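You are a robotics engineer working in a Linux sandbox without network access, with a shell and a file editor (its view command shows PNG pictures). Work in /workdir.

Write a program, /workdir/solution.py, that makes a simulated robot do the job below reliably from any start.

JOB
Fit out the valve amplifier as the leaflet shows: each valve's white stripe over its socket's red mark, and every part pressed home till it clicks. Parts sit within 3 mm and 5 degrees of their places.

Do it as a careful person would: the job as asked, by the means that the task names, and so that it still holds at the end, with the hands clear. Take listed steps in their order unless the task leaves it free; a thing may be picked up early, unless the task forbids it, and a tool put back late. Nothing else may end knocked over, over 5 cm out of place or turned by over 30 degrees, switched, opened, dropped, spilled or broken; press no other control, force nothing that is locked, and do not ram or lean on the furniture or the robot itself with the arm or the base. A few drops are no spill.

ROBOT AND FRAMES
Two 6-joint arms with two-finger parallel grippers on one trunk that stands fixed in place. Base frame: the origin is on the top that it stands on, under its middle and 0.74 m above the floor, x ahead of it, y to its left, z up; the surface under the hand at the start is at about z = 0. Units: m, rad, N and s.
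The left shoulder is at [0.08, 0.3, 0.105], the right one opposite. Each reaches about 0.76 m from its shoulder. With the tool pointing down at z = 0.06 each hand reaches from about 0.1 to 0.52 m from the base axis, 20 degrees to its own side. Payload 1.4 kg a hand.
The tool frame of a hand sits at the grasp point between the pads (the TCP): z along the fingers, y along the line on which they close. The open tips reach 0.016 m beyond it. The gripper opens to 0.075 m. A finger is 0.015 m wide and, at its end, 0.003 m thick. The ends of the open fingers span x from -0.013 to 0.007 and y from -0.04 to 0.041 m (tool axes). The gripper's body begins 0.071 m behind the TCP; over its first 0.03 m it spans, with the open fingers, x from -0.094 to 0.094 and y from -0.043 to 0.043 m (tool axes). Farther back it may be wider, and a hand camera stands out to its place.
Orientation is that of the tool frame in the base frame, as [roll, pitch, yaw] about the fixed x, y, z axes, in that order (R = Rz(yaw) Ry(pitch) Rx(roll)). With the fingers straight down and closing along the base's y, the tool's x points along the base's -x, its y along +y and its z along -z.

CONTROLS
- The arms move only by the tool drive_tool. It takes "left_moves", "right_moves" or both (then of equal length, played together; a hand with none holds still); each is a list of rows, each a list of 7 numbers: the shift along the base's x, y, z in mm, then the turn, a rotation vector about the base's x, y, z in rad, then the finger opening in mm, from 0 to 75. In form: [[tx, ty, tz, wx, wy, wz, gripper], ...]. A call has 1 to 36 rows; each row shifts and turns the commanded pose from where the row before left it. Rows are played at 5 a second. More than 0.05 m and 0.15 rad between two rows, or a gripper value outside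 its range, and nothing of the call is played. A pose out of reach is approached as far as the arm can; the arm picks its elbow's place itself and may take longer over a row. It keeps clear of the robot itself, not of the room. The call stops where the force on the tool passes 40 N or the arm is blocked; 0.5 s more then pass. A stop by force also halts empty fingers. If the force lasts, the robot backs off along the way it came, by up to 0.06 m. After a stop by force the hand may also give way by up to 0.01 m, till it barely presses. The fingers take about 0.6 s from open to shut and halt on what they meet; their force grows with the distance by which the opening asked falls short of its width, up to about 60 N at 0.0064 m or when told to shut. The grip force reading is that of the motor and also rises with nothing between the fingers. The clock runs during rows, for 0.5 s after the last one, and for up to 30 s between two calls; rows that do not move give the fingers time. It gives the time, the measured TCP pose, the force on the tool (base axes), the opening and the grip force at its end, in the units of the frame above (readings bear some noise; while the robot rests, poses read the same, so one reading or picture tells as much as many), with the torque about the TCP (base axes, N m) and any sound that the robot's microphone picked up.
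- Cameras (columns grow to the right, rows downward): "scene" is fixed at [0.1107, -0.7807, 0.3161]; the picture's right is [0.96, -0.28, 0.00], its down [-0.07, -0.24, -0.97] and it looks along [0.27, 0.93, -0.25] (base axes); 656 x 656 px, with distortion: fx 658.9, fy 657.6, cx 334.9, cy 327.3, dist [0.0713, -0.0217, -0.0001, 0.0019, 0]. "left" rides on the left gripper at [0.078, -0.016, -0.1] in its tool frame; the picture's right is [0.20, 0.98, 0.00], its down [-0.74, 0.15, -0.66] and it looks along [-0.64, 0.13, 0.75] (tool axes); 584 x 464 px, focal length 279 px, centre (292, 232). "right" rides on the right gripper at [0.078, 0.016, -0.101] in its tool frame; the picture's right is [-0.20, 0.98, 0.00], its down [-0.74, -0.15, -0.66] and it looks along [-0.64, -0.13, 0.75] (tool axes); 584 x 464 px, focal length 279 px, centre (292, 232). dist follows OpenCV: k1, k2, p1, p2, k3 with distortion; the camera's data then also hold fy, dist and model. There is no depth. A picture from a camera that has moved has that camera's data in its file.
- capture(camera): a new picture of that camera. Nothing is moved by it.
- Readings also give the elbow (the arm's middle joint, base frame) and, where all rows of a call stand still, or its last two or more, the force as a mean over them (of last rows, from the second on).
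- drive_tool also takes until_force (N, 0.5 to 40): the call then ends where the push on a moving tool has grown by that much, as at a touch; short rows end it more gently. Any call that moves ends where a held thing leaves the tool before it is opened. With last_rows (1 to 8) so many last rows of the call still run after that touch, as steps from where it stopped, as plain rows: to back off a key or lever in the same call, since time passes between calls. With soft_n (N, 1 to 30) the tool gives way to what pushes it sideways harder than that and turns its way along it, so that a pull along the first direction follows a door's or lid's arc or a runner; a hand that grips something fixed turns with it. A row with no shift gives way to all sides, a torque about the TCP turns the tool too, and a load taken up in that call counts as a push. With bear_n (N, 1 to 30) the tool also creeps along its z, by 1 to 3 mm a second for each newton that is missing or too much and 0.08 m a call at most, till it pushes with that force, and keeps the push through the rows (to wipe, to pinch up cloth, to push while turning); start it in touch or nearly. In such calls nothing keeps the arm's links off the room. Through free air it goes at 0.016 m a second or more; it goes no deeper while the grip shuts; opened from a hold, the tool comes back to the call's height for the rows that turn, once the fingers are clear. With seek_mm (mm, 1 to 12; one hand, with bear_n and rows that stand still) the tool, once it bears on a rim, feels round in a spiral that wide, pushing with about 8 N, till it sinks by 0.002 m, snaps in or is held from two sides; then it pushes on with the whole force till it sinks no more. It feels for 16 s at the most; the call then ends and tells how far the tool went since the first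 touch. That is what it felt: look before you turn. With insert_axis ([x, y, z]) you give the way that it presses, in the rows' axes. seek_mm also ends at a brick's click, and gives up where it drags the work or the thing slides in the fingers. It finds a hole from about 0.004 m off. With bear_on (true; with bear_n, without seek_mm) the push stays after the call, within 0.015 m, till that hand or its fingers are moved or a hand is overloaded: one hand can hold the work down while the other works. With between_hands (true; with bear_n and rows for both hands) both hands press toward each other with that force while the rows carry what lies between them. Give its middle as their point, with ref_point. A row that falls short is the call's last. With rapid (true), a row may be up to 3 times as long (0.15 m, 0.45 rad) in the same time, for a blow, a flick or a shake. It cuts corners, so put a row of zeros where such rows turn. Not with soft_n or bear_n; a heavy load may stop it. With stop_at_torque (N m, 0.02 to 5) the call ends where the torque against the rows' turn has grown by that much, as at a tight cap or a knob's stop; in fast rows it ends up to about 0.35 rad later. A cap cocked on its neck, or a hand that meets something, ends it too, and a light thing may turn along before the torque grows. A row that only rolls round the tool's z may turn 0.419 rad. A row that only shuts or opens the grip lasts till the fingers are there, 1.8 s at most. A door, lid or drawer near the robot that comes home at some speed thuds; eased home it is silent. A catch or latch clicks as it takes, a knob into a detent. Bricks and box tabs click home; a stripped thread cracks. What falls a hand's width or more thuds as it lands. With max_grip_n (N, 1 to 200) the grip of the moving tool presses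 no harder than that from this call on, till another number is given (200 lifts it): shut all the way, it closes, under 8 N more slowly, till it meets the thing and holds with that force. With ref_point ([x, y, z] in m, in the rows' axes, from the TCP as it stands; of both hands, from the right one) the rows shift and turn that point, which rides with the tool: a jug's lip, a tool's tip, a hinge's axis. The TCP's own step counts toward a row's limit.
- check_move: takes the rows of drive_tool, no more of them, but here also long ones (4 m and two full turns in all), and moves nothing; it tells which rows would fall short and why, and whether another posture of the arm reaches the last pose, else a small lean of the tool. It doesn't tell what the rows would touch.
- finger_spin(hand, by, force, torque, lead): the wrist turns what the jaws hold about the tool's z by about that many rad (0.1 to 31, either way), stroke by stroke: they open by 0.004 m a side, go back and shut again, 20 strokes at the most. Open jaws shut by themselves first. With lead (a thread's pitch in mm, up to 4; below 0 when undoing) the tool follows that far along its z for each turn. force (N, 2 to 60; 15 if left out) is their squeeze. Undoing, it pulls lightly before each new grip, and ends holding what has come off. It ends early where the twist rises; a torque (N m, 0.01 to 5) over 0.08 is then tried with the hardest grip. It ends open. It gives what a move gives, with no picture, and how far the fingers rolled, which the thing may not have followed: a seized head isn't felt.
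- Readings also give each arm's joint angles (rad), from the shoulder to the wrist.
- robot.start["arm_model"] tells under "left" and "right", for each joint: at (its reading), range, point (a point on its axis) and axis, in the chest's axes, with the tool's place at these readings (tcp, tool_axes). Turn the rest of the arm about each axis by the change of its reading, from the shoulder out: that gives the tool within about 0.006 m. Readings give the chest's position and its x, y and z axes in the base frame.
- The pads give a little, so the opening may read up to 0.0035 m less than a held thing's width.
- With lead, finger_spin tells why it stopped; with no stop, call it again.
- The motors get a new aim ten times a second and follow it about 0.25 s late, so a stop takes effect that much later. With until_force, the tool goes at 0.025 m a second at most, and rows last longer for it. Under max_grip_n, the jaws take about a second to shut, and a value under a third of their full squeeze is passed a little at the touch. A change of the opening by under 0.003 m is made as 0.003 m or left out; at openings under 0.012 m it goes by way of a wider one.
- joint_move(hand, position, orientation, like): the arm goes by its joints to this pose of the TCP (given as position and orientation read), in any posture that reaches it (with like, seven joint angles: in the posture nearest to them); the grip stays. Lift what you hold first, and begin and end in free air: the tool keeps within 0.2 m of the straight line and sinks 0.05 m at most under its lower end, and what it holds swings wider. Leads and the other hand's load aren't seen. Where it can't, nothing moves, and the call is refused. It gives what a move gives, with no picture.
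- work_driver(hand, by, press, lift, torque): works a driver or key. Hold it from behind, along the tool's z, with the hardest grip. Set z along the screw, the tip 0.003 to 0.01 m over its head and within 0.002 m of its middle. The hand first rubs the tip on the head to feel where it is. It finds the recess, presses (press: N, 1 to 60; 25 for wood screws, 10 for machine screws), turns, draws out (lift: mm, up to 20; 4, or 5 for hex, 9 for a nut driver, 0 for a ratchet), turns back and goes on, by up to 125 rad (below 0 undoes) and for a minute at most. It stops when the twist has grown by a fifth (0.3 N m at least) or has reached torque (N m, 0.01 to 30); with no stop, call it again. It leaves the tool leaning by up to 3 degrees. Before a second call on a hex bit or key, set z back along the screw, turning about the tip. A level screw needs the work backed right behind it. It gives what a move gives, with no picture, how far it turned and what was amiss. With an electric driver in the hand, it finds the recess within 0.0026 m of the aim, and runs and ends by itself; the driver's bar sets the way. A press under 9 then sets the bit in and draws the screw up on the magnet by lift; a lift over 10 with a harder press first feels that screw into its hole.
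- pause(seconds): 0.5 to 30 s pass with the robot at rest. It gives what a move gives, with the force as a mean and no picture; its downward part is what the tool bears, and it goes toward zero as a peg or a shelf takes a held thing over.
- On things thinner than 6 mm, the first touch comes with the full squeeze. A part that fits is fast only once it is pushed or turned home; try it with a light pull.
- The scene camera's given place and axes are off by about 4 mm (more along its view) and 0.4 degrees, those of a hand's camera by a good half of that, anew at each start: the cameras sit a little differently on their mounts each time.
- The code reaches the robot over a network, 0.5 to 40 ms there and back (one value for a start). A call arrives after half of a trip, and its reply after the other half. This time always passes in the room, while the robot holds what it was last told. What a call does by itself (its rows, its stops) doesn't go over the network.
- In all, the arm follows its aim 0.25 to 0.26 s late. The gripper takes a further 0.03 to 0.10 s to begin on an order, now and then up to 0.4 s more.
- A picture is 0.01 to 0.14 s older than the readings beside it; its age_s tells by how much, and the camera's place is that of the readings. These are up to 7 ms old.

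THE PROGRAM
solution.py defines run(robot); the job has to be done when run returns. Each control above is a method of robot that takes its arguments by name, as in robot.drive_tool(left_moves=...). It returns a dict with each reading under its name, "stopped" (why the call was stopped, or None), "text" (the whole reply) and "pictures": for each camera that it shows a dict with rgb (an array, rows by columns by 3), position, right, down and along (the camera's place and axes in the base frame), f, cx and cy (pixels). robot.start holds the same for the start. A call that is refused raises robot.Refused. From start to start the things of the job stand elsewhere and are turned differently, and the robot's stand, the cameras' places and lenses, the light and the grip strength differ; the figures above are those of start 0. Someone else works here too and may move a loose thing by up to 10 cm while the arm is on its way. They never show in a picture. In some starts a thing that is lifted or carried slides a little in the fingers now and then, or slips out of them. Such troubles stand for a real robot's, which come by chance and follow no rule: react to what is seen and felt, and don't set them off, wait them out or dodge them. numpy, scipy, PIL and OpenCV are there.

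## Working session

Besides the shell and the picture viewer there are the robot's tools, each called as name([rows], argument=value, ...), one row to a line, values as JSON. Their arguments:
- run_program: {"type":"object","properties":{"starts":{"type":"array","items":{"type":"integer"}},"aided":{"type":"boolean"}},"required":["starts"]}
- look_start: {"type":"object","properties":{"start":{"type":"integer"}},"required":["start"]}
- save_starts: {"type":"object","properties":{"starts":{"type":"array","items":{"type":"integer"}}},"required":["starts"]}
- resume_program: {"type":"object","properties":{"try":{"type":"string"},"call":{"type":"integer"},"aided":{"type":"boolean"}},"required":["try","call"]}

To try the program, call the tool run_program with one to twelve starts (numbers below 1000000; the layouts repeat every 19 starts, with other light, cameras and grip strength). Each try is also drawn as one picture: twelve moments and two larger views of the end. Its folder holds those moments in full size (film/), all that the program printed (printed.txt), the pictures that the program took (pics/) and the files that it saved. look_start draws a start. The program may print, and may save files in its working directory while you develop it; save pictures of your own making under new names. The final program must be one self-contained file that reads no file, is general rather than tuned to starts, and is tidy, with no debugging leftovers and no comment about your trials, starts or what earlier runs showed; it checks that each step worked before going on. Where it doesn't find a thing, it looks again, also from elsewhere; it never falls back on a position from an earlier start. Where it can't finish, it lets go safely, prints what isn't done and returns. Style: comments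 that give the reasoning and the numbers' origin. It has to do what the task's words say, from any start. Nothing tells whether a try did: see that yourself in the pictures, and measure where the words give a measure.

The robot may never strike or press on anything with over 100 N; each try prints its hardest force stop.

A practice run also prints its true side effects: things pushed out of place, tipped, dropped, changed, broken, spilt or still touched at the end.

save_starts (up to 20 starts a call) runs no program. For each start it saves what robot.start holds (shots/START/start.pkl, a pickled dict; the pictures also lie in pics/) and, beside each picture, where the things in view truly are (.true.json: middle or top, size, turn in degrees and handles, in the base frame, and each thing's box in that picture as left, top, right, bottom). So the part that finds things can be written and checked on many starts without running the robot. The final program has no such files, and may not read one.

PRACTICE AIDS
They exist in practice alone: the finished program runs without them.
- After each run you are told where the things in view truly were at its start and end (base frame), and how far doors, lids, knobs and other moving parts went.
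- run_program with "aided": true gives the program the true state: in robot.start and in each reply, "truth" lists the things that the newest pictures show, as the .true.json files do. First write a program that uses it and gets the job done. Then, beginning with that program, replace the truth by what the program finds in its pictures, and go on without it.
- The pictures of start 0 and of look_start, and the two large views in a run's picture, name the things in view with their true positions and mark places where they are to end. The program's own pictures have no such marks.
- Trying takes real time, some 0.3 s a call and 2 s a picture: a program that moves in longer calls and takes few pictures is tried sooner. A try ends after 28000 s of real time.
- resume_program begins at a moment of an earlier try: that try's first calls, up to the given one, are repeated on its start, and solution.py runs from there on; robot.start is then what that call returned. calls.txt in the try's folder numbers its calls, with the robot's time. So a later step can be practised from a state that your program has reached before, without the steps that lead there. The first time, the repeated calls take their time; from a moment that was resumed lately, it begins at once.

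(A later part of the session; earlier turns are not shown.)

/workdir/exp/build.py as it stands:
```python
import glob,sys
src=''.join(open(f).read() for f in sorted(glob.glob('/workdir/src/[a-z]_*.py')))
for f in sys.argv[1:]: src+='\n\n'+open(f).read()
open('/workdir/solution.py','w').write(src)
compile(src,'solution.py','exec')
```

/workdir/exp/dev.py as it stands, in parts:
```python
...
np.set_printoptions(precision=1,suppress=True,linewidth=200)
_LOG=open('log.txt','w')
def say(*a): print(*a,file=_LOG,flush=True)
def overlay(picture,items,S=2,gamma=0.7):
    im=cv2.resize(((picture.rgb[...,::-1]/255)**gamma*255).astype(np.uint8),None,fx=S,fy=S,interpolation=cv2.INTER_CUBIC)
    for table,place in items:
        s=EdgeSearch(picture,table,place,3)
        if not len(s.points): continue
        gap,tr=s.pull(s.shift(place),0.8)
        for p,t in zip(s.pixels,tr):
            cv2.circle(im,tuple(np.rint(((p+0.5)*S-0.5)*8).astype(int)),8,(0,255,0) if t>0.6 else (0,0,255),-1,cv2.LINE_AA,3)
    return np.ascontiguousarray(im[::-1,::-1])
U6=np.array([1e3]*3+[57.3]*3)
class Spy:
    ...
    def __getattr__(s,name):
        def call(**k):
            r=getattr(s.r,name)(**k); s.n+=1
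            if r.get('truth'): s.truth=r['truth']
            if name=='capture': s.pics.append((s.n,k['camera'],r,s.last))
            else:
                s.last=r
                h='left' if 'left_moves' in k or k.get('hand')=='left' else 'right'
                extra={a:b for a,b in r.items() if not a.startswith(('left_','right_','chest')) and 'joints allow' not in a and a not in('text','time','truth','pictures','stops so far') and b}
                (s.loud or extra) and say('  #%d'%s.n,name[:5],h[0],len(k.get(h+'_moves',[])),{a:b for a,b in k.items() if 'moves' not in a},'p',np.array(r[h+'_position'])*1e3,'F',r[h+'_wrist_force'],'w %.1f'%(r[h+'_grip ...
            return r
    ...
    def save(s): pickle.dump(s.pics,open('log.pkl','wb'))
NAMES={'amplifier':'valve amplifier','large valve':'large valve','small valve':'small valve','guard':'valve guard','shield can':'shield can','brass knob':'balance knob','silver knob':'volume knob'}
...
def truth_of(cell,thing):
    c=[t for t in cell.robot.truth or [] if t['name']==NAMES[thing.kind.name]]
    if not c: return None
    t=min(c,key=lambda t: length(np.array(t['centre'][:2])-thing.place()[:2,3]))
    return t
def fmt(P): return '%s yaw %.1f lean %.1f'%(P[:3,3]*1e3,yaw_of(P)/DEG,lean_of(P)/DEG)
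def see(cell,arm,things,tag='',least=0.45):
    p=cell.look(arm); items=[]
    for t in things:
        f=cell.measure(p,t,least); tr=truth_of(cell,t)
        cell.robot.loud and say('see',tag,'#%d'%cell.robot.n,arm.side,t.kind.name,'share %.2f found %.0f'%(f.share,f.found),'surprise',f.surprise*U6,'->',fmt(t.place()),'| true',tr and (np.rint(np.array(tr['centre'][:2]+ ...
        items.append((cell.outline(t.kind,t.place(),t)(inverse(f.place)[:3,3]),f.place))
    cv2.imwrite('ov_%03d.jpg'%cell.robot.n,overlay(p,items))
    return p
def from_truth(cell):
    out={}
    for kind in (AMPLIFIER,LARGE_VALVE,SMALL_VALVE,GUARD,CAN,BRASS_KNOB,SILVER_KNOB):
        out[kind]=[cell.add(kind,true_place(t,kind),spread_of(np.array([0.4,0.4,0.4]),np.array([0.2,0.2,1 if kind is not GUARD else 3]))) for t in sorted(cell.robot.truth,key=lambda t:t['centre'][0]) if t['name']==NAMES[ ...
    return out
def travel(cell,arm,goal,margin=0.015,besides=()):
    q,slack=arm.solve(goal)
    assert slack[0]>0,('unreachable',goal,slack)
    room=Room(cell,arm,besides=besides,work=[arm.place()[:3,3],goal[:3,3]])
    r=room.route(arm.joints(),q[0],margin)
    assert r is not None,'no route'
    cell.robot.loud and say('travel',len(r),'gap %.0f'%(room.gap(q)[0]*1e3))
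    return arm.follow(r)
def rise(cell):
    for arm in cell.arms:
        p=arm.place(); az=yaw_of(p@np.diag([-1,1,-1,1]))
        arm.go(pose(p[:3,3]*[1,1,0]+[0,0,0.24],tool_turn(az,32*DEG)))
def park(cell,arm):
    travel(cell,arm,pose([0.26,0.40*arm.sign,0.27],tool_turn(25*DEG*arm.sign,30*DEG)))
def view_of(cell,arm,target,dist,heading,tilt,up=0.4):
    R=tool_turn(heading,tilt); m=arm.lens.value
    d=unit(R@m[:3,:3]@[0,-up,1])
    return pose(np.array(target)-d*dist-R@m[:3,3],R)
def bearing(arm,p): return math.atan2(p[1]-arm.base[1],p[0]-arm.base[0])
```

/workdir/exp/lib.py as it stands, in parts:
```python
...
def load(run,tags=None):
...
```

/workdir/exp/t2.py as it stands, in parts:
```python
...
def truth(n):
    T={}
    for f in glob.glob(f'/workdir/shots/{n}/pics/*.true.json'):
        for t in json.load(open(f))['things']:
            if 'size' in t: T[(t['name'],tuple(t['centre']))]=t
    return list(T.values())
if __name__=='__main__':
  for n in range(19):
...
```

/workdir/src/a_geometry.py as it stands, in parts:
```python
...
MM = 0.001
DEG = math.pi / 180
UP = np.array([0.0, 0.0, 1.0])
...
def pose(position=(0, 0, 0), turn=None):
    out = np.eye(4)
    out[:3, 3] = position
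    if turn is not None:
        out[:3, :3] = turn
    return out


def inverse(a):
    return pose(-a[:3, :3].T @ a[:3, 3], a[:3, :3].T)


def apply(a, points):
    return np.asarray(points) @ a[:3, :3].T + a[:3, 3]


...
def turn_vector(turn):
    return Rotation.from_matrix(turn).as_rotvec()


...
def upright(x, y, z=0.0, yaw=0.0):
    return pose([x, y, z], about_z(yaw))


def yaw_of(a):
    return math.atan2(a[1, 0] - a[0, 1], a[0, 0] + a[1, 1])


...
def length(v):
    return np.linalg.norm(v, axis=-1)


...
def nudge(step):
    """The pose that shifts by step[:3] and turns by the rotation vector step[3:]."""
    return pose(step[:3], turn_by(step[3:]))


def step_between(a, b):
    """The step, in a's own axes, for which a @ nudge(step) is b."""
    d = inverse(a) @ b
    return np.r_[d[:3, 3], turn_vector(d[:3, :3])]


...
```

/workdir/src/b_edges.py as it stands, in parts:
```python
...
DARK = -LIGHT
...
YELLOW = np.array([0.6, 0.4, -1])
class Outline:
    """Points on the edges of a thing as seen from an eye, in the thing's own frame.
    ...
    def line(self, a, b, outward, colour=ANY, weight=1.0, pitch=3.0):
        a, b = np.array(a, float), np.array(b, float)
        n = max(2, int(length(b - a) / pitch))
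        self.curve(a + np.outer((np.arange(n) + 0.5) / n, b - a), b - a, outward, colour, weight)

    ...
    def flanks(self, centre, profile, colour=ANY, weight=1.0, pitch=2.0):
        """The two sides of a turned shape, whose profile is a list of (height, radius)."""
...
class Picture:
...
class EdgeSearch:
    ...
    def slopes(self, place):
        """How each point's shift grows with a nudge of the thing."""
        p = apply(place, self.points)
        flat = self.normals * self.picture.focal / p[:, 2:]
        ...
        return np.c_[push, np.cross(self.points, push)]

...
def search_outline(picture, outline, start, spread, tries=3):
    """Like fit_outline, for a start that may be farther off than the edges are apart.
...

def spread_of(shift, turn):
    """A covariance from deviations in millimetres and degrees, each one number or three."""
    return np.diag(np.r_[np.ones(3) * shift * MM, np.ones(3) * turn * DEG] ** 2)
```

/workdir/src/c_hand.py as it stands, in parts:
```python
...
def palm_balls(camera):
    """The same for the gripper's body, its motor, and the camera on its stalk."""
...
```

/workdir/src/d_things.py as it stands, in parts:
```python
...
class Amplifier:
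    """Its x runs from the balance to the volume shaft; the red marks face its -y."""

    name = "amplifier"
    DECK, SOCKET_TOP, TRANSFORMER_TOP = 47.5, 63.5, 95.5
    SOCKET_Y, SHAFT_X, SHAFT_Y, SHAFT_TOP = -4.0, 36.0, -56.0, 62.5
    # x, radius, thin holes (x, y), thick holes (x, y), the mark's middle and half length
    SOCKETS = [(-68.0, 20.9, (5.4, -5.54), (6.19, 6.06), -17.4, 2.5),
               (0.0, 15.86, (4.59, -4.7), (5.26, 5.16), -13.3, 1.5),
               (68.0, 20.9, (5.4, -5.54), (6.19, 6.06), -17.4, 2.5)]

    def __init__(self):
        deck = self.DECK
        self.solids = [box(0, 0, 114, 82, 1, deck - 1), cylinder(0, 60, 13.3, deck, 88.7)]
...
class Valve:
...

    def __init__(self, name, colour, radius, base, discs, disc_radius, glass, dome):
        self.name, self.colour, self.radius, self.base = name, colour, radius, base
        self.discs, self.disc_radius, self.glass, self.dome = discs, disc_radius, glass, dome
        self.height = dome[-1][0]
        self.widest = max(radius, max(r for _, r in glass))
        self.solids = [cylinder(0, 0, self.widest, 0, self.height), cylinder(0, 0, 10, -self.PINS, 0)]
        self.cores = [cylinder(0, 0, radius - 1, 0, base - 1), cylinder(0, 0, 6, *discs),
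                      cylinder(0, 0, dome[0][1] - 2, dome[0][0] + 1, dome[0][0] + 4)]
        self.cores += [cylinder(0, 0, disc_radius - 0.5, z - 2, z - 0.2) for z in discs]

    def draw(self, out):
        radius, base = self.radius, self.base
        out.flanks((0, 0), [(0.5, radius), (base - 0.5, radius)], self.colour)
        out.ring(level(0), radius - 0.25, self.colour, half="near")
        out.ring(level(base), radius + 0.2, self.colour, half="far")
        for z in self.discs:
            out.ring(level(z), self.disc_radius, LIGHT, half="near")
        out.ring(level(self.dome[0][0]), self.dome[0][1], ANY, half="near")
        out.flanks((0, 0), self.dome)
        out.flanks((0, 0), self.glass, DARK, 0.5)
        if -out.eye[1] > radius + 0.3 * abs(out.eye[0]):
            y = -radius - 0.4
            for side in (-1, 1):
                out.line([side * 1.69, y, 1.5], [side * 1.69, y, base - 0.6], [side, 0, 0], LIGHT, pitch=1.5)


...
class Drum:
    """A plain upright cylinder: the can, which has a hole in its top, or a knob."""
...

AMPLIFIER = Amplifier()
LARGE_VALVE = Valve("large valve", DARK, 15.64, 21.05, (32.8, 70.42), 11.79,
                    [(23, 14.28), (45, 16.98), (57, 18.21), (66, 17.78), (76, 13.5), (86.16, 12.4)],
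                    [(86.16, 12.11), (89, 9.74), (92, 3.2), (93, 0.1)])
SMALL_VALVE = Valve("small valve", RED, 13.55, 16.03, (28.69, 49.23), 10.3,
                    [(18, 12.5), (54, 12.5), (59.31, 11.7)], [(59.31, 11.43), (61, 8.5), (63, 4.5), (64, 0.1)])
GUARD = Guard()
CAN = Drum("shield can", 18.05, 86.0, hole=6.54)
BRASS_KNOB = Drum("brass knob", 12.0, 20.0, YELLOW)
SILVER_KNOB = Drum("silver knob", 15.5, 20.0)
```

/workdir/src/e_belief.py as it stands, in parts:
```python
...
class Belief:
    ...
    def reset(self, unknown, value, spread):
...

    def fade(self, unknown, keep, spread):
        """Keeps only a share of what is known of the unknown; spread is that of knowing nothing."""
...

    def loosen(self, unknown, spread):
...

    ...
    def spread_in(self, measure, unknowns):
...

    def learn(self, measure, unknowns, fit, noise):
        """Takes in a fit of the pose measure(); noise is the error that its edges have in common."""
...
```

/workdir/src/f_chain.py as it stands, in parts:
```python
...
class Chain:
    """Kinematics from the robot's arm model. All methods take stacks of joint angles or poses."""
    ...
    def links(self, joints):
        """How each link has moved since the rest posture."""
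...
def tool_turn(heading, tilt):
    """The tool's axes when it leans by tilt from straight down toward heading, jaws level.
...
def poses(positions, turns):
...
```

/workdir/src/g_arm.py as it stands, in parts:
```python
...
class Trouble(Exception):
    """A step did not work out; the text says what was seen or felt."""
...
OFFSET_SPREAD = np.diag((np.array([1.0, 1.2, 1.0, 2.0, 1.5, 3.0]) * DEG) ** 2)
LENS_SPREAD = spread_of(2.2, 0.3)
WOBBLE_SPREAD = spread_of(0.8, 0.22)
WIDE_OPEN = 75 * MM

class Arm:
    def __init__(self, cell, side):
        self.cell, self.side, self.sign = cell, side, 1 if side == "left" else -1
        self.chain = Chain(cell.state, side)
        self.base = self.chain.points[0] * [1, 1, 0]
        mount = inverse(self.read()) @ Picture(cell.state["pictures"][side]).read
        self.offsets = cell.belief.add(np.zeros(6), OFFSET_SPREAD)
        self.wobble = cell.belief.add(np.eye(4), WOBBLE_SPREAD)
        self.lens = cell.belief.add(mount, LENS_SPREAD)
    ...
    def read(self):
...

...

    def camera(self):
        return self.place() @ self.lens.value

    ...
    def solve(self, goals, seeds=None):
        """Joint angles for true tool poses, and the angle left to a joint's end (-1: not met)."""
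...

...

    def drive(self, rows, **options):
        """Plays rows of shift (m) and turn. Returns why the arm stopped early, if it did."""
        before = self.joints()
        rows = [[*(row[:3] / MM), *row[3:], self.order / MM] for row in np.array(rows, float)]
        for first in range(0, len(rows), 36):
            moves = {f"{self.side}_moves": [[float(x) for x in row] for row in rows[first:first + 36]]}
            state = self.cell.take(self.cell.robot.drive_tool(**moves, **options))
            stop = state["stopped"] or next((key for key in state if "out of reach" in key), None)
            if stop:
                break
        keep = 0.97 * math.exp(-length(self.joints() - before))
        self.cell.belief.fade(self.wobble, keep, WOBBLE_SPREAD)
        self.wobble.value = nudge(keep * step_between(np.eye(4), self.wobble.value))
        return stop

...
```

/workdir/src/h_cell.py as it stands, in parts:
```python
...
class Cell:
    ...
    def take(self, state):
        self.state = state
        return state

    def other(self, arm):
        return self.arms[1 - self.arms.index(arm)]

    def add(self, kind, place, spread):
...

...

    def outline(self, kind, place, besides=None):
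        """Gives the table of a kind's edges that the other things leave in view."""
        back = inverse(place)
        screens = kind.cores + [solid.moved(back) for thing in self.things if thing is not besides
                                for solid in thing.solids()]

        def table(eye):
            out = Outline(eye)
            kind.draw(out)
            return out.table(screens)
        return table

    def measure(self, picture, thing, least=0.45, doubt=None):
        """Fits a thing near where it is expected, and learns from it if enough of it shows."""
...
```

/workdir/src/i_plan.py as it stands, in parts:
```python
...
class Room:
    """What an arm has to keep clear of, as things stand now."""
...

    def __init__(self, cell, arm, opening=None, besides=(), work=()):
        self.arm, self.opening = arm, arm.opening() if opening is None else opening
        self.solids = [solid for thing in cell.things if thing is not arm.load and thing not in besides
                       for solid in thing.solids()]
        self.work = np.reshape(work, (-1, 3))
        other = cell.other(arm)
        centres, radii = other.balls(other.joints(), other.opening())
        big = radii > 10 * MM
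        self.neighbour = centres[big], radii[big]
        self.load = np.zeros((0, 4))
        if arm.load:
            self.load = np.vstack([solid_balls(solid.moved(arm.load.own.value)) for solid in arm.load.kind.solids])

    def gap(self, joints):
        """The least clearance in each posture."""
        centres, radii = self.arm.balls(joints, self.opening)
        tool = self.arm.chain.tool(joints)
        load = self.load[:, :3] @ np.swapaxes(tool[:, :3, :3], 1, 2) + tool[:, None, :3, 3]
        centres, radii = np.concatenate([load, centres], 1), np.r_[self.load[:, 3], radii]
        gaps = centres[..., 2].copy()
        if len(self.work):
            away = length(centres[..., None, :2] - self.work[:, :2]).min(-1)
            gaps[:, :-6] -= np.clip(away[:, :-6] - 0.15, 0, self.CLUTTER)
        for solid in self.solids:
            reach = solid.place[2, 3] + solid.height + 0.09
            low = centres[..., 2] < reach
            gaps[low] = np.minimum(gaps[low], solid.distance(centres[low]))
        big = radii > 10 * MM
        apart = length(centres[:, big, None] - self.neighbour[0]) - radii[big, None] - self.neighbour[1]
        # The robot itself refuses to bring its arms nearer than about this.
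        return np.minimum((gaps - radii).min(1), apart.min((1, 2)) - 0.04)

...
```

View /workdir/tmp/a.png

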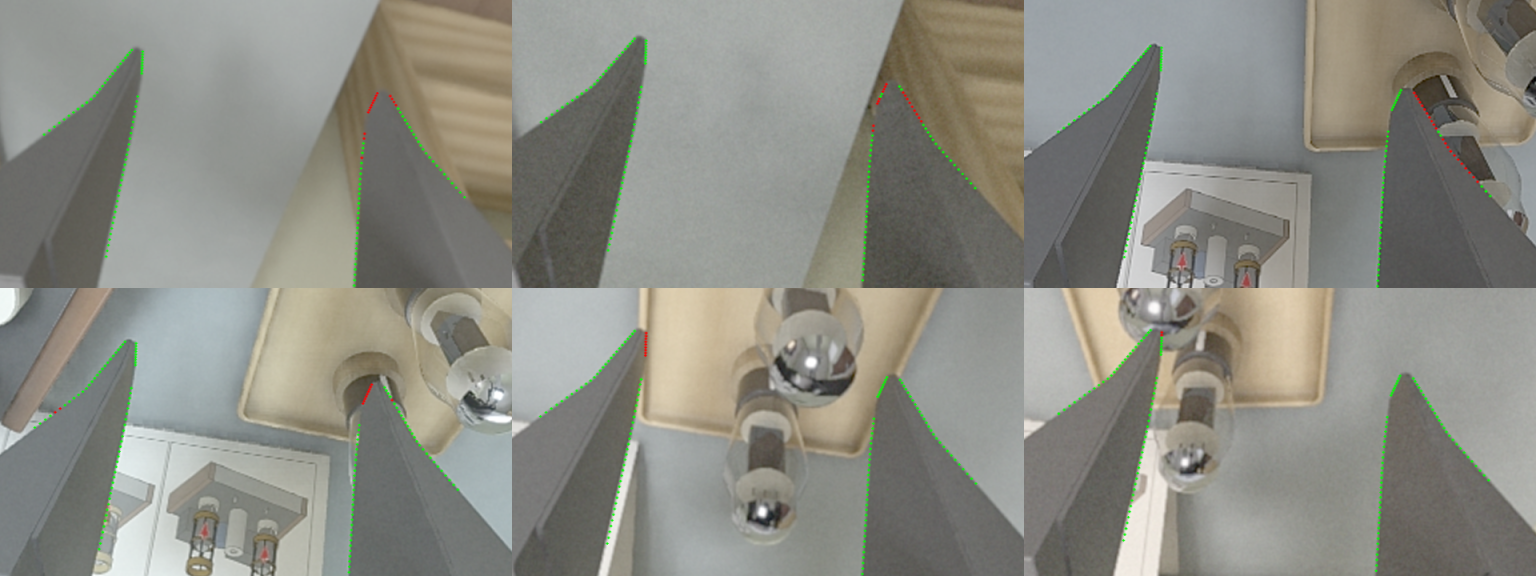

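```bash
cd /workdir; python3 - <<'EOF'
s=open('src/d_things.py').read()
s=s.replace("DECK, SOCKET_TOP, TRANSFORMER_TOP = 47.5, 63.5, 95.5","DECK, SOCKET_TOP, TRANSFORMER_TOP = 46.0, 62.0, 94.0")
s=s.replace("-56.0, 62.5","-56.0, 61.0").replace("46.87","45.37").replace("88.7","87.2")
s=s.replace("def __init__(self, name, colour, radius, base, discs, disc_radius, glass, dome):\n","def __init__(self, name, colour, radius, base, discs, disc_radius, glass, dome, socket):\n        self.pins = [(side * x, y, radius) for (x, y), radius in zip(socket[2:4], (1.3, 1.75)) for side in (-1, 1)]\n")
s=s.replace("        if -out.eye[1] > radius + 0.3","        for x, y, thickness in self.pins:\n            out.flanks((x, y), [(1.5 - self.PINS, thickness), (0, thickness)], YELLOW, pitch=0.8)\n        if -out.eye[1] > radius + 0.3")
s=s.replace("(92, 3.2), (93, 0.1)])","(92, 3.2), (93, 0.1)], AMPLIFIER.SOCKETS[0])").replace("(59.31, 11.7)], [(59.31, 11.43), (61, 8.5), (63, 4.5), (64, 0.1)])","(59.31, 11.7)],\n                    [(59.31, 11.43), (61, 8.5), (63, 4.5), (64, 0.1)], AMPLIFIER.SOCKETS[1])")
s+='''STAND = Drum("stand", 20.1, 15.0)
'''
s=s.replace('''AMPLIFIER = Amplifier()''','''class OpenFingers:
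    """The silhouette of the two fingers at their widest, in tool axes, as their own camera has it."""

    name, solids, cores = "fingers", [], []
    # z, how far the outer edge stands out from the pad, x of the pad's far edge
    EDGES = [(13, 2.25, -9.05), (7, 3.32, -14.56), (0, 4.56, -20.08), (-12, 6.65, -27.93), (-28, 13.21, -38.68)]

    def draw(self, out):
        for side in (-1, 1):
            pad = side * 37.5
            for (z0, out0, x0), (z1, out1, x1) in zip(self.EDGES, self.EDGES[1:]):
                out.line([7.13, pad + side * out0, z0], [7.13, pad + side * out1, z1], [0, side, 0], DARK, pitch=1.5)
                out.line([x0, pad + side * 0.22, z0], [x1, pad + side * 0.22, z1], [-1, 0, 0], DARK, pitch=1.5)
            out.line([-4, pad, 16.49], [5, pad, 16.49], [0, 0, 1], DARK, pitch=1.0)


AMPLIFIER = Amplifier()''')
open('src/d_things.py','w').write(s)

s=open('src/b_edges.py').read()
s=s[:s.index("def spread_of")]+'''def spread_of(shift, turn, about=(0, 0, 0), axes=np.eye(3)):
    """The covariance of a nudge, from deviations in millimetres and degrees.

    Each is one number, or three for the given axes; the turns are about the given point.
    """
    carry = np.block([[axes, np.cross(np.eye(3), about) @ axes], [np.zeros((3, 3)), axes]])
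    return carry @ np.diag(np.r_[np.ones(3) * shift * MM, np.ones(3) * turn * DEG] ** 2) @ carry.T
'''
open('src/b_edges.py','w').write(s)

s=open('src/g_arm.py').read()
a=s.index("class Arm:"); b=s.index("    def camera(self):"); c=s.index("    def drive(self, rows")
s=s[:a]+'''# N m a radian that a joint pushes with when it trails its aim, from pushes against a fixed thing.
STIFFNESS = np.array([80.0, 80.0, 80.0, 10.5, 10.5, 10.5])


class Arm:
    """Joint angles are true ones, as far as they are known, except read and aim: the motors' own."""

    def __init__(self, cell, side):
        self.cell, self.side, self.sign = cell, side, 1 if side == "left" else -1
        self.chain = Chain(cell.state, side)
        self.base = self.chain.points[0] * [1, 1, 0]
        self.take_readings()
        mount = inverse(self.chain.tool(self.read)) @ Picture(cell.state["pictures"][side]).read
        self.offsets = cell.belief.add(np.zeros(6), OFFSET_SPREAD)
        self.wobble = cell.belief.add(np.eye(4), WOBBLE_SPREAD)
        self.lens = cell.belief.add(mount, LENS_SPREAD)
        self.palm = palm_balls(mount[:3, 3])
        self.aim, self.lag = self.read, np.zeros(6)
        self.order, self.load = WIDE_OPEN, None

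    def reading(self, name):
        return np.array(self.cell.state[f"{self.side}_{name}"])

    def take_readings(self):
        """The tool's pose is given more finely than the joints, so these are worked out from it."""
        tool = pose(self.reading("position"), Rotation.from_euler("xyz", self.reading("orientation")).as_matrix())
        self.read = self.chain.solve(tool, self.reading("joint angles")[self.chain.real])[0][0]

    def opening(self):
        return float(self.reading("gripper_width"))

    def joints(self):
        return self.read + self.offsets.value

    def place(self):
        return self.chain.tool(self.joints()) @ self.wobble.value

'''+s[b:c]+'''    def play(self, aims, rest=1, **options):
        """Aims the motors at these postures, one to a row. Returns why the arm stopped, if it did."""
        before = self.read
        tools = self.chain.tool(np.array([self.aim, *aims]))
        rows = [np.r_[(b[:3, 3] - a[:3, 3]) / MM, turn_vector(b[:3, :3] @ a[:3, :3].T)] for a, b in zip(tools, tools[1:])]
        rows = [[float(x) for x in (*row, self.order / MM)] for row in rows + [np.zeros(6)] * rest]
        for first in range(0, len(rows), 36):
            moves = {f"{self.side}_moves": rows[first:first + 36]}
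            state = self.cell.take(self.cell.robot.drive_tool(**moves, **options))
            stop = state["stopped"] or next((key for key in state if "out of reach" in key), None)
            if stop:
                break
        self.aim = self.read if stop else np.array([self.aim, *aims])[-1]
        keep = 0.97 * math.exp(-length(self.read - before))
        self.cell.belief.fade(self.wobble, keep, WOBBLE_SPREAD)
        self.wobble.value = nudge(keep * step_between(np.eye(4), self.wobble.value))
        return stop

    def aims_for(self, goals):
        goals = np.asarray(goals) @ inverse(self.wobble.value)
        return self.chain.solve(goals, self.joints())[0] - self.offsets.value + self.lag

    def note_lag(self, share):
        """Friction leaves the joints a little off by chance; a load keeps them off. Averaging tells which."""
        self.lag = self.lag + share * (self.aim - self.read - self.lag)

    def follow(self, corners, pace=35 * MM):
        """Goes by the joints through these postures, slowly at the two ends."""
        corners = np.array([self.aim, *(np.array(corners) - self.offsets.value + self.lag)])
        path = np.vstack([np.linspace(a, b, 2 + int(np.abs(b - a).max() / 0.02)) for a, b in zip(corners, corners[1:])])
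        tools = self.chain.tool(path)
        turns = length(turn_vector(tools[1:, :3, :3] @ tools[:-1, :3, :3].transpose(0, 2, 1)))
        way = np.r_[0, np.cumsum(np.maximum(length(np.diff(tools[:, :3, 3], axis=0)), 0.3 * turns) + 1e-9)]
        speeds = np.r_[0.4, 0.8, np.ones(int(way[-1] / pace)), 0.8, 0.4]
        marks = way[-1] * np.cumsum(speeds) / speeds.sum()
        stop = self.play(np.array([np.interp(marks, way, angles) for angles in path.T]).T)
        if not stop:
            self.note_lag(0.3)
        return stop

    def go(self, goal, pace=12 * MM):
        """Goes straight to a true pose of the tool."""
        here = self.place()
        step = step_between(here, goal)
        count = max(1, math.ceil(max(length(step[:3]), 0.3 * length(step[3:])) / pace))
        stop = self.play(self.aims_for([here @ nudge(step * (i + 1) / count) for i in range(count)]))
        if not stop:
            self.note_lag(0.3)
        return stop

    def settle(self, goal, point, within):
        """Closes in on a pose till a point of the tool's frame is within that distance sideways.

        A wiggle that dies away leaves each joint near the middle of its play in friction.
        """
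        for _ in range(5):
            miss = apply(self.place(), point) - apply(goal, point)
            if length(miss[:2]) < within and abs(miss[2]) < 1 * MM + within:
                return
            aim = self.aims_for(goal)[0]
            wiggle = 0.007 * np.array([1, 1, -1, 1, 1, 1])
            if self.play([aim + share * wiggle for share in (1, 1, -0.8, -0.8, 0.5, 0.5, -0.3, -0.3, 0)]):
                return
            self.note_lag(0.6)

    def lead(self, joints, force):
        """How far the aims have to lead for the TCP to push straight down with this force.

        The wrist is far softer than the shoulder. A push that is simply aimed lower tips the hand
        and shoves it outward.
        """
        return -force * self.chain.slopes(self.chain.links(joints))[..., 2] / STIFFNESS

    def fingers(self, opening, **options):
        self.order = opening
        return self.play([], rest=2, **options)
'''
open('src/g_arm.py','w').write(s)

s=open('src/h_cell.py').read()
s=s.replace('''        self.state = state
        return state''','''        self.state = state
        for arm in self.arms:
            arm.take_readings()
        return state''')
s=s.replace('''    def outline(self, kind''','''    def find_fingers(self, arm):
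        """Measures the camera's place on the hand from the open fingers in its picture."""
        picture = Picture(self.robot.capture(camera=arm.side)["pictures"][arm.side])

        def table(eye):
            out = Outline(eye)
            OpenFingers().draw(out)
            return out.table()

        def seen():
            return inverse(arm.lens.value)
        fit = search_outline(picture, table, seen(), self.belief.spread_in(seen, [arm.lens]))
        if fit.share > 0.6:
            self.belief.learn(seen, [arm.lens], fit, spread_of(0.4, 0.5))

    def outline(self, kind''')
open('src/h_cell.py','w').write(s)
EOF
cat > src/j_grasp.py <<'EOF'


# ---------------------------------------------------------------- how to hold a part

class Step:
    """One part of the leaflet: its seat on the amplifier and how it gets there (millimetres).

    grip is the TCP's height on the part; mouth is how far above its seat the part meets its
    guide, and clear how far above its seat it is free of everything.
    """

    def __init__(self, name, kind, seat, grip, mouth, clear, tilt):
        self.name, self.kind, self.seat = name, kind, upright(*np.array(seat) * MM)
        self.grip, self.mouth, self.clear, self.tilt = grip * MM, mouth * MM, clear * MM, tilt * DEG
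        self.keyed = isinstance(kind, Valve)
        self.opening = min(WIDE_OPEN, (2 * kind.widest + 22) * MM)
        self.release = (2 * kind.widest + 9) * MM


def leaflet():
    amp = AMPLIFIER
    y, top, deck = amp.SOCKET_Y, amp.SOCKET_TOP, amp.DECK
    return [Step("first large valve", LARGE_VALVE, (-68, y, top), 60, 14, 14, 30),
            Step("second large valve", LARGE_VALVE, (68, y, top), 60, 14, 14, 30),
            Step("small valve", SMALL_VALVE, (0, y, top), 47, 14, 14, 30),
            Step("shield can", CAN, (0, y, deck), 72, 16, 80, 30),
            Step("first guard", GUARD, (-68, y, deck), 109, 16, 109, 35),
            Step("second guard", GUARD, (68, y, deck), 109, 16, 109, 35),
            Step("balance knob", BRASS_KNOB, (-amp.SHAFT_X, amp.SHAFT_Y, deck + 3), 19, 12, 12, 20),
            Step("volume knob", SILVER_KNOB, (amp.SHAFT_X, amp.SHAFT_Y, deck + 3), 19, 12, 12, 20)]


# The grasps that are weighed: every tilt with every heading, the latter counted from a yaw.
TILTS, HEADINGS = np.meshgrid(np.arange(-20, 81, 5) * DEG, np.arange(0, 360, 10) * DEG, indexing="ij")
# The hardest push that is planned for: push fits need up to 30 N, and the robot stops at 40 N.
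FIRM = 33.0


def grasp_costs(cell, arm, foot, grip, rise, opening, besides, push=0.0):
    """How awkward it is to hold a thing that stands at foot, and to rise from there, by grasp.

    Infinite where a joint would come to its end or the hand would touch something.
    """
    turns = tool_turn(HEADINGS.ravel() + yaw_of(foot), TILTS.ravel())
    costs = np.zeros(len(turns))
    room = Room(cell, arm, opening, besides, carrying=False)
    for lift in (0, rise, rise / 2):
        left = np.flatnonzero(np.isfinite(costs))
        joints, slack = arm.solve(poses(foot[:3, 3] + (grip + lift) * UP, turns[left]))
        if push and not lift:
            slack = np.minimum(slack, 0.05 + arm.chain.slack(joints - arm.offsets.value + arm.lead(joints, push)))
        gap = np.zeros(len(left))
        gap[slack > 0.06] = room.gap(joints[slack > 0.06])
        cost = np.clip(1 - slack / 0.3, 0, 1) ** 2 + 3 * np.clip(1 - gap / (18 * MM), 0, 1) ** 2
        costs[left] = np.where(gap > 2 * MM, np.maximum(costs[left], cost), np.inf)
    return costs.reshape(TILTS.shape)


class Grasp:
    """The best way for an arm to take a thing to its seat.

    A valve has to be turned by just so much on the way. Where the arm can't do that, twist is
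    the angle by which the valve is first to be turned on its stand, from twist_heading on.
    """

    def __init__(self, cell, arm, thing, step):
        self.arm, self.twist = arm, 0.0
        foot, seat = thing.place(), cell.amplifier.place() @ step.seat
        above = (thing.kind.height + 30) * MM - step.grip
        picks = grasp_costs(cell, arm, foot, step.grip, above, step.opening, [thing])
        seats = grasp_costs(cell, arm, seat, step.grip, step.clear + 20 * MM, step.release, [thing], FIRM)
        seats = seats + ((TILTS - step.tilt) / (45 * DEG)) ** 2
        count = HEADINGS.shape[1]
        if step.keyed:
            # The camera is on the side that the hand comes from, and should have the stripe in view.
            seats = seats + 0.3 * (np.sin(HEADINGS) < 0.5)
            costs, twist = picks + seats, 0
            for stroke in range(1 - count // 2, count // 2 + 1):
                sweep = np.max([np.roll(picks, -k * np.sign(stroke), 1) for k in range(abs(stroke) + 1)], 0)
                sweep = sweep + ((TILTS - step.tilt) / (45 * DEG)) ** 2
                after = np.roll(picks, -stroke, 1) + seats + 1.5 + 0.5 * sweep.min()
                if after.min() < costs.min():
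                    costs, twist, best = after, stroke, np.unravel_index(np.argmin(sweep), sweep.shape)
            if twist:
                self.twist = twist * 2 * math.pi / count
                self.twist_tilt, self.twist_heading = TILTS[best], HEADINGS[best] + yaw_of(foot)
            best = np.unravel_index(np.argmin(costs), costs.shape)
            self.heading, self.seat_heading = HEADINGS[best] + yaw_of(foot) + self.twist, HEADINGS[best]
        else:
            costs = picks + seats.min(1, keepdims=True)
            best = np.unravel_index(np.argmin(costs), costs.shape)
            self.heading, self.seat_heading = HEADINGS[best] + yaw_of(foot), HEADINGS[0, np.argmin(seats[best[0]])]
        self.cost, self.tilt = costs[best], TILTS[best]
EOF
python3 - <<'EOF'
s=open('/workdir/src/i_plan.py').read()
s=s.replace("besides=(), work=()):","besides=(), work=(), carrying=True):").replace("        if arm.load:\n","        if arm.load and carrying:\n")
s=s.replace('''        gaps = centres[..., 2].copy()
''','''        # The fingertips have to come close to the table for a knob, so it counts as 8 mm lower.
        gaps = centres[..., 2] + 8 * MM * (radii < 5 * MM)
''')
open('/workdir/src/i_plan.py','w').write(s)
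EOF
cat > exp/sim.py <<'EOF'
from lib import *
from t2 import truth
exec(open('/workdir/exp/dev.py').read().replace("open('log.txt','w')","sys.stdout").split('def overlay')[0]); 
_d=open('/workdir/exp/dev.py').read(); exec(_d[_d.index('U6='):])
class Fake:
    def __init__(s,n):
        s.start=pickle.load(open(f'/workdir/shots/{n}/start.pkl','rb')); s.truth=truth(n)
def make(n):
    cell=Cell(Fake(n)); T=from_truth(cell); cell.amplifier=T[AMPLIFIER][0]
    for arm in cell.arms: arm.read=arm.solve(pose([0.26,0.40*arm.sign,0.27],tool_turn(25*DEG*arm.sign,30*DEG)))[0][0]
    return cell,T
if __name__=='__main__':
  import time
  for n in range(19):
    cell,T=make(n); out=[]; t=time.time()
    for step in leaflet():
        if not T[step.kind]: out.append('?'); continue
        thing=T[step.kind].pop(0)
        gs=[Grasp(cell,arm,thing,step) for arm in cell.arms]; g=min(gs,key=lambda g:g.cost)
        out.append('%s%.1f t%d%s'%(g.arm.side[0],g.cost,round(g.tilt/DEG),' tw%d'%round(g.twist/DEG) if g.twist else ''))
        thing.bearer=cell.amplifier; thing.own.value=step.seat
    print(n,'%4d'%(yaw_of(cell.amplifier.place())/DEG),' | '.join(out),'%.0fs'%(time.time()-t),flush=True)
EOF
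python3 exp/sim.py
```

```text
0  -40 l0.1 t40 | l0.0 t30 | l0.5 t25 | r0.8 t40 | r0.5 t40 | r0.5 t40 | l1.5 t0 | r2.5 t45 5s
1  -90 l0.0 t30 | l0.0 t30 | l0.4 t55 | l0.8 t40 | l0.5 t40 | r0.5 t40 | l1.6 t45 | l2.0 t0 6s
2   10 l1.7 t35 | l1.2 t25 | l0.4 t25 | r0.8 t40 | r0.5 t40 | r0.5 t40 | r1.6 t45 | r2.0 t0 6s
3   80 l1.3 t50 | l1.8 t30 tw-110 | l0.5 t25 | l0.8 t40 | l0.5 t40 | l0.6 t50 | l2.5 t5 | linf t-20 5s
4 -180 l0.0 t30 | l0.0 t30 | l0.4 t25 | r0.8 t40 | r0.5 t45 | r0.5 t40 | l1.6 t45 | l3.2 t50 5s
5 -179 l0.0 t30 | l0.0 t30 | l0.4 t55 | r0.8 t40 | r0.5 t45 | r0.5 t40 | l1.6 t0 | linf t-20 5s
6 -119 l0.0 t30 | l0.0 t30 | l0.4 t55 | l0.8 t40 | l0.5 t40 | r0.5 t40 | l1.6 t45 | l2.5 t45 5s
7 -102 l0.0 t30 | l0.0 t30 | l0.4 t55 | l0.8 t40 | l0.5 t40 | r0.5 t40 | l1.6 t45 | l2.5 t45 5s
8 -164 l0.0 t30 | l0.0 t30 | l0.4 t55 | r0.8 t40 | r0.5 t40 | r0.5 t40 | ? | r2.3 t0 5s
9    8 l1.3 t35 | l0.7 t50 | l0.6 t25 | r0.8 t40 | r0.5 t40 | r0.5 t45 | r1.7 t45 | r1.7 t0 5s
10  -45 l0.0 t35 | l0.0 t30 | l0.6 t25 | l0.8 t40 | l0.5 t40 | r0.5 t40 | l1.5 t0 | l1.6 t0 6s
11 -130 l0.0 t30 | l0.0 t30 | l0.4 t50 | r0.8 t40 | r0.5 t40 | r0.5 t40 | l1.6 t45 | r1.5 t0 6s
12  178 l0.0 t30 | l0.0 t30 | l0.3 t25 | l0.8 t40 | l0.6 t50 | r0.6 t50 | l1.5 t0 | l1.9 t0 5s
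13 -150 l0.0 t30 | l0.0 t30 | l0.4 t55 | r0.8 t40 | r0.5 t40 | r0.5 t40 | ? | r1.5 t0 5s
14   71 l1.1 t50 | l1.2 t35 | l0.3 t25 | r0.8 t40 | r0.5 t40 | r0.5 t40 | linf t-20 | r2.5 t45 5s
15  142 l0.0 t35 | l0.0 t30 | l0.3 t25 | l0.8 t40 | r0.5 t45 | r0.6 t50 | l1.5 t0 | l2.1 t0 5s
16  -34 l0.1 t40 | l0.0 t30 | l0.3 t25 | r0.8 t40 | r0.5 t40 | r0.5 t40 | l1.5 t0 | r2.1 t45 5s
17   -2 l1.0 t50 | l0.4 t45 | l0.3 t25 | r0.8 t40 | r0.5 t40 | r0.5 t40 | r1.6 t45 | r2.2 t-5 5s
18 -121 l0.0 t30 | l0.0 t30 | l0.4 t55 | r0.8 t40 | r0.6 t50 | r0.5 t40 | r1.6 t45 | r1.6 t0 6s
```

```bash
cd /workdir; cat > src/k_task.py <<'EOF'


# ---------------------------------------------------------------- taking and seating a part

GRIP_FORCE = 45.0


def heading_of(tool):
    return math.atan2(-tool[0, 1], tool[1, 1])


def raised(place, by):
    return pose(by * UP) @ place


def travel(cell, arm, goal, margin=15 * MM):
    joints, slack = arm.solve(goal)
    room = Room(cell, arm, work=[arm.place()[:3, 3], goal[:3, 3]])
    route = room.route(arm.joints(), joints[0], margin) if slack[0] > 0 else None
    if route is None:
        raise Trouble(f"the {arm.side} arm has no free way")
    stop = arm.follow(route)
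    if stop:
        raise Trouble(stop)


def park(cell, arm):
    """Puts an arm high up on its own side, out of the other's way."""
    goal = pose(arm.base + [0.2, 0.1 * arm.sign, 0.27], tool_turn(25 * DEG * arm.sign, 30 * DEG))
    if length(arm.place()[:3, 3] - goal[:3, 3]) > 20 * MM:
        travel(cell, arm, goal)


def in_hand_spread(thing, shift, turn):
    """Deviations in tool axes, about the TCP."""
    tool = inverse(thing.own.value)
    return spread_of(np.array(shift), np.array(turn), tool[:3, 3], tool[:3, :3])


def take(cell, arm, thing, step, heading, tilt):
    def hold(lift):
        return pose(thing.place()[:3, 3] + (step.grip + lift) * UP, tool_turn(heading, tilt))
    above = (thing.kind.height + 30) * MM - step.grip
    arm.order = step.opening
    travel(cell, arm, hold(above))
    if not cell.measure(cell.look(arm), thing).good:
        raise Trouble(f"the {step.name} is not where it was")
    arm.go(hold(above - 10 * MM))
    arm.go(hold(8 * MM))
    cell.measure(cell.look(arm), thing)
    arm.settle(hold(0), np.zeros(3), 0.8 * MM)
    own = inverse(arm.place()) @ thing.place()
    arm.fingers(0, max_grip_n=GRIP_FORCE)
    # The pads centre the part between them.
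    own[1, 3] -= apply(own, step.grip * UP)[1]
    thing.bearer, thing.own.value, arm.load = arm, own, thing
    cell.belief.reset(thing.own, own, in_hand_spread(thing, (1.5, 0.6, 1.5), (2.5, 2.5, 2.5)))
    arm.go(raised(arm.place(), 30 * MM))
    cell.measure(cell.look(arm), thing)


def feel_in(arm, goal, depth, reach):
    """Lowers the part by depth from goal, stirring, and leaves it under a light push."""
    count = 20
    share = (np.arange(count) + 1) / count
    radius = reach * np.minimum(1, 3 * (1 - share))
    angle = 2 * math.pi * np.arange(count) / 5
    goals = [pose([r * math.cos(a), r * math.sin(a), -depth * s]) @ goal for r, a, s in zip(radius, angle, share)]
    return arm.play(arm.aims_for(goals) + np.outer(share ** 2, arm.lead(arm.read, 3.0)), rest=2)


def press(cell, arm):
    """Pushes straight down, harder step by step, till the part clicks. Then eases off."""
    start, clicked = arm.chain.tool(arm.read), False

    def push(force, rows):
        sunk = arm.chain.tool(arm.read)[2, 3] - start[2, 3]
        joints = arm.chain.solve(raised(start, sunk), arm.read)[0][0]
        return arm.play(np.linspace(arm.aim, joints + arm.lead(joints, force), rows + 1)[1:], rest=2)
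    for force in np.arange(8.0, FIRM + 1, 5):
        stop = push(force, 3)
        clicked = clicked or bool(cell.state.get("heard"))
        if clicked or stop:
            break
    push(0.0, 7)
    arm.play(np.linspace(arm.aim, arm.read, 3)[1:])
    return clicked


def seat(cell, arm, thing, step, heading):
    amplifier = cell.amplifier

    def goal(height):
        tool = inverse(thing.own.value)
        yaw = 0.0 if step.keyed else heading - heading_of(tool)
        return amplifier.place() @ step.seat @ upright(0, 0, height, yaw) @ tool

    def look():
        picture = cell.look(arm)
        return [cell.measure(picture, each).good for each in (amplifier, thing)]

    def height():
        return (inverse(amplifier.place() @ step.seat) @ thing.place())[2, 3]
    travel(cell, arm, goal(step.clear + 20 * MM))
    cell.belief.loosen(thing.own, in_hand_spread(thing, (1, 0.2, 1), (1, 2, 1)))
    look()
    if step.clear > step.mouth:
        arm.settle(goal(step.clear + 8 * MM), thing.own.value[:3, 3], 1 * MM)
        look()
    for attempt in range(8):
        arm.go(goal(step.mouth + 6 * MM), pace=6 * MM)
        look()
        arm.settle(goal(step.mouth + 2.5 * MM), thing.own.value[:3, 3], 0.5 * MM)
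        feel_in(arm, goal(step.mouth + 2.5 * MM), 6 * MM, 1.5 * MM)
        cell.belief.loosen(thing.own, in_hand_spread(thing, (0.3, 0.1, 0.3), (0.5, 1, 0.5)))
        look()
        if height() < step.mouth - 2.2 * MM:
            break
    clicked = press(cell, arm)
    look()
    arm.fingers(step.release)
    arm.load, thing.bearer = None, amplifier
    cell.belief.reset(thing.own, step.seat @ upright(0, 0, 0, yaw_of(inverse(amplifier.place()) @ arm.place() @ thing.own.value)), spread_of(0.5, 1))
    arm.go(raised(arm.place(), (thing.kind.height + 30) * MM - step.grip))
    return clicked
EOF
python3 - <<'EOF'
s=open('/workdir/exp/dev.py').read()
a=s.index("def see(cell"); b=s.index("def from_truth"); c=s.index("def travel"); d=s.index("def rise"); e=s.index("def park"); f=s.index("def view_of")
hooks='''
_measure=Cell.measure
def _m(cell,p,t,*a,**k):
    f=_measure(cell,p,t,*a,**k); tr=truth_of(cell,t) if t.kind.name in NAMES else None
    rel=''
    if t.bearer is not None and getattr(cell,'step',None) is not None: rel='rel '+fmt(inverse(cell.amplifier.place()@cell.step.seat)@t.place())
    if hasattr(f,'surprise'): say('  see #%d'%cell.robot.n,p.arm.side[0],t.kind.name[:9],'%.2f %.0f'%(f.share,f.found),'' if f.good else 'BAD','sur',f.surprise*U6,fmt(t.place()),rel,('| T %s %s %s'%(np.rint(np.array(tr['centre'][:2]+tr['foot_top_z'])*1e3),tr['yaw'],tr['tilt'])) if tr and t.kind is not AMPLIFIER else '')
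    p.items=getattr(p,'items',[])+[(cell.outline(t.kind,t.place(),t)(inverse(f.place)[:3,3]),f.place)]
    cv2.imwrite('ov_%03d.jpg'%cell.robot.n,overlay(p,p.items))
    return f
Cell.measure=_m
def rise(cell):
    for arm in cell.arms:
        p=arm.place(); az=math.atan2(p[1,3]-arm.base[1],p[0,3]-arm.base[0])
        arm.go(pose(p[:3,3]*[1,1,0]+[0,0,0.24],tool_turn(az,32*DEG)),pace=0.025)
'''
s=s[:a]+s[b:c]+hooks+s[f:]
s=s.replace("'p',np.array(r[h+'_position'])*1e3,'F',r[h+'_wrist_force'],'w %.1f'%(r[h+'_gripper_width']*1e3),'g',r[h+'_finger_force'],","np.array(r[h+'_position'])*1e3,'F',np.array(r.get(h+'_mean force',r[h+'_wrist_force'])),'w%.1f'%(r[h+'_gripper_width']*1e3),")
s=s.replace("name[:5],h[0]","h[0]").replace("{a:b for a,b in k.items() if 'moves' not in a},","")
s=s.replace("return '%s yaw %.1f lean %.1f'","return '%s y%.1f l%.1f'")
open('/workdir/exp/dev.py','w').write(s)
EOF
cat > exp/e3.py <<'EOF'
def run(robot):
    robot=Spy(robot); cell=Cell(robot); L,R=cell.arms
    try:
        T=from_truth(cell); amp=cell.amplifier=T[AMPLIFIER][0]
        rise(cell)
        for arm in (R,L): park(cell,arm); cell.find_fingers(arm)
        c=amp.place()[:3,3]+[0,0,0.06]
        for arm in (R,L):
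            b=bearing(arm,c)
            for dh,tilt,dist in ((0,25,0.28),(30,30,0.26)):
                travel(cell,arm,view_of(cell,arm,c,dist,b+dh*DEG,tilt*DEG)); cell.measure(cell.look(arm),amp)
            park(cell,arm)
        for step in leaflet():
            thing=T[step.kind].pop(0); cell.step=step
            g=min([Grasp(cell,arm,thing,step) for arm in cell.arms],key=lambda g:g.cost)
            say('=====',step.name,g.arm.side,'cost %.1f tilt %.0f heading %.0f seat %.0f'%(g.cost,g.tilt/DEG,g.heading/DEG,g.seat_heading/DEG))
            park(cell,cell.other(g.arm))
            take(cell,g.arm,thing,step,g.heading,g.tilt)
            say('clicked',seat(cell,g.arm,thing,step,g.seat_heading))
        for arm in cell.arms: park(cell,arm)
    finally:
        robot.save()
EOF
python3 exp/build.py exp/dev.py exp/e3.py
```

```text
(no output)
```

run_program(starts=[10], aided=true)

```text
start 10: the program crashed; ended at 34 s after 18 calls; force stops 0; side effects: none; picture: runs/011_start10/film.png
truly, at the start (base frame, m): valve amplifier middle [0.325, 0.083, 0.048], turned -45.0 degrees; large valve middle [0.446, 0.391, 0.059], turned -81.0 degrees; large valve middle [0.376, 0.38, 0.059], turned -81.0 degrees; small valve middle [0.307, 0.369, 0.044], turned -81.0 degrees; shield can middle [0.325, -0.145, 0.047], turned -90.0 degrees; valve guard middle [0.48, -0.145, 0.062], turned -90.0 degrees; valve guard middle [0.4, -0.145, 0.062], turned -90.0 degrees; volume knob middle [0.245, -0.142, 0.014], turned -107.0 degrees; balance knob middle [0.233, 0.356, 0.014], turned -81.0 degrees; valve tray middle [0.342, 0.374, 0.01], turned -81.0 degrees; teal t-shirt middle [0.369, -0.432, 0.05], its own corners (two of the hem, then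 the upper outer ends) [[0.326, -0.53, 0.006], [0.345, -0.498, 0.005], [0.409, -0.528, 0.035], [0.394, -0.528, 0.008]], the middle of its top edge [0.391, -0.373, 0.083], 12% lying open; washing basket middle [0.375, -0.428, 0.035], turned 180.0 degrees; guard tray middle [0.37, -0.145, 0.007], turned -90.0 degrees; amplifier leaflet middle [0.625, 0.13, 0.133], turned -90.0 degrees
truly, at the end (base frame, m): valve amplifier middle [0.325, 0.083, 0.048], turned -45.0 degrees; large valve middle [0.446, 0.391, 0.059], turned -81.0 degrees; large valve middle [0.376, 0.38, 0.059], turned -81.0 degrees; small valve middle [0.307, 0.369, 0.044], turned -81.0 degrees; shield can middle [0.325, -0.145, 0.047], turned -90.0 degrees; valve guard middle [0.48, -0.145, 0.062], turned -90.0 degrees; volume knob middle [0.245, -0.142, 0.014], turned -107.0 degrees; balance knob middle [0.233, 0.356, 0.014], turned -81.0 degrees; valve tray middle [0.342, 0.374, 0.01], turned -81.0 degrees; teal t-shirt middle [0.369, -0.432, 0.05], its own corners (two of the hem, then the upper outer ends) [[0.326, -0.53, 0.006], [0.345, -0.498, 0.005], [0.409, -0.528, 0.035], [0.394, -0.528, 0.008]], the middle of its top edge [0.391, -0.373, 0.083], 12% lying open; washing basket middle [0.375, -0.428, 0.035], turned 180.0 degrees; amplifier leaflet middle [0.625, 0.13, 0.133], turned -90.0 degrees; guard tray middle [0.37, -0.145, 0.007], turned -90.0 degrees
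Traceback (most recent call last):
  File "solution.py", line 1385, in run
    take(cell,g.arm,thing,step,g.heading,g.tilt)
    ~~~~^^^^^^^^^^^^^^^^^^^^^^^^^^^^^^^^^^^^^^^^
  File "solution.py", line 1221, in take
    raise Trouble(f"the {step.name} is not where it was")
<run_path>.Trouble: the first large valve is not where it was
```

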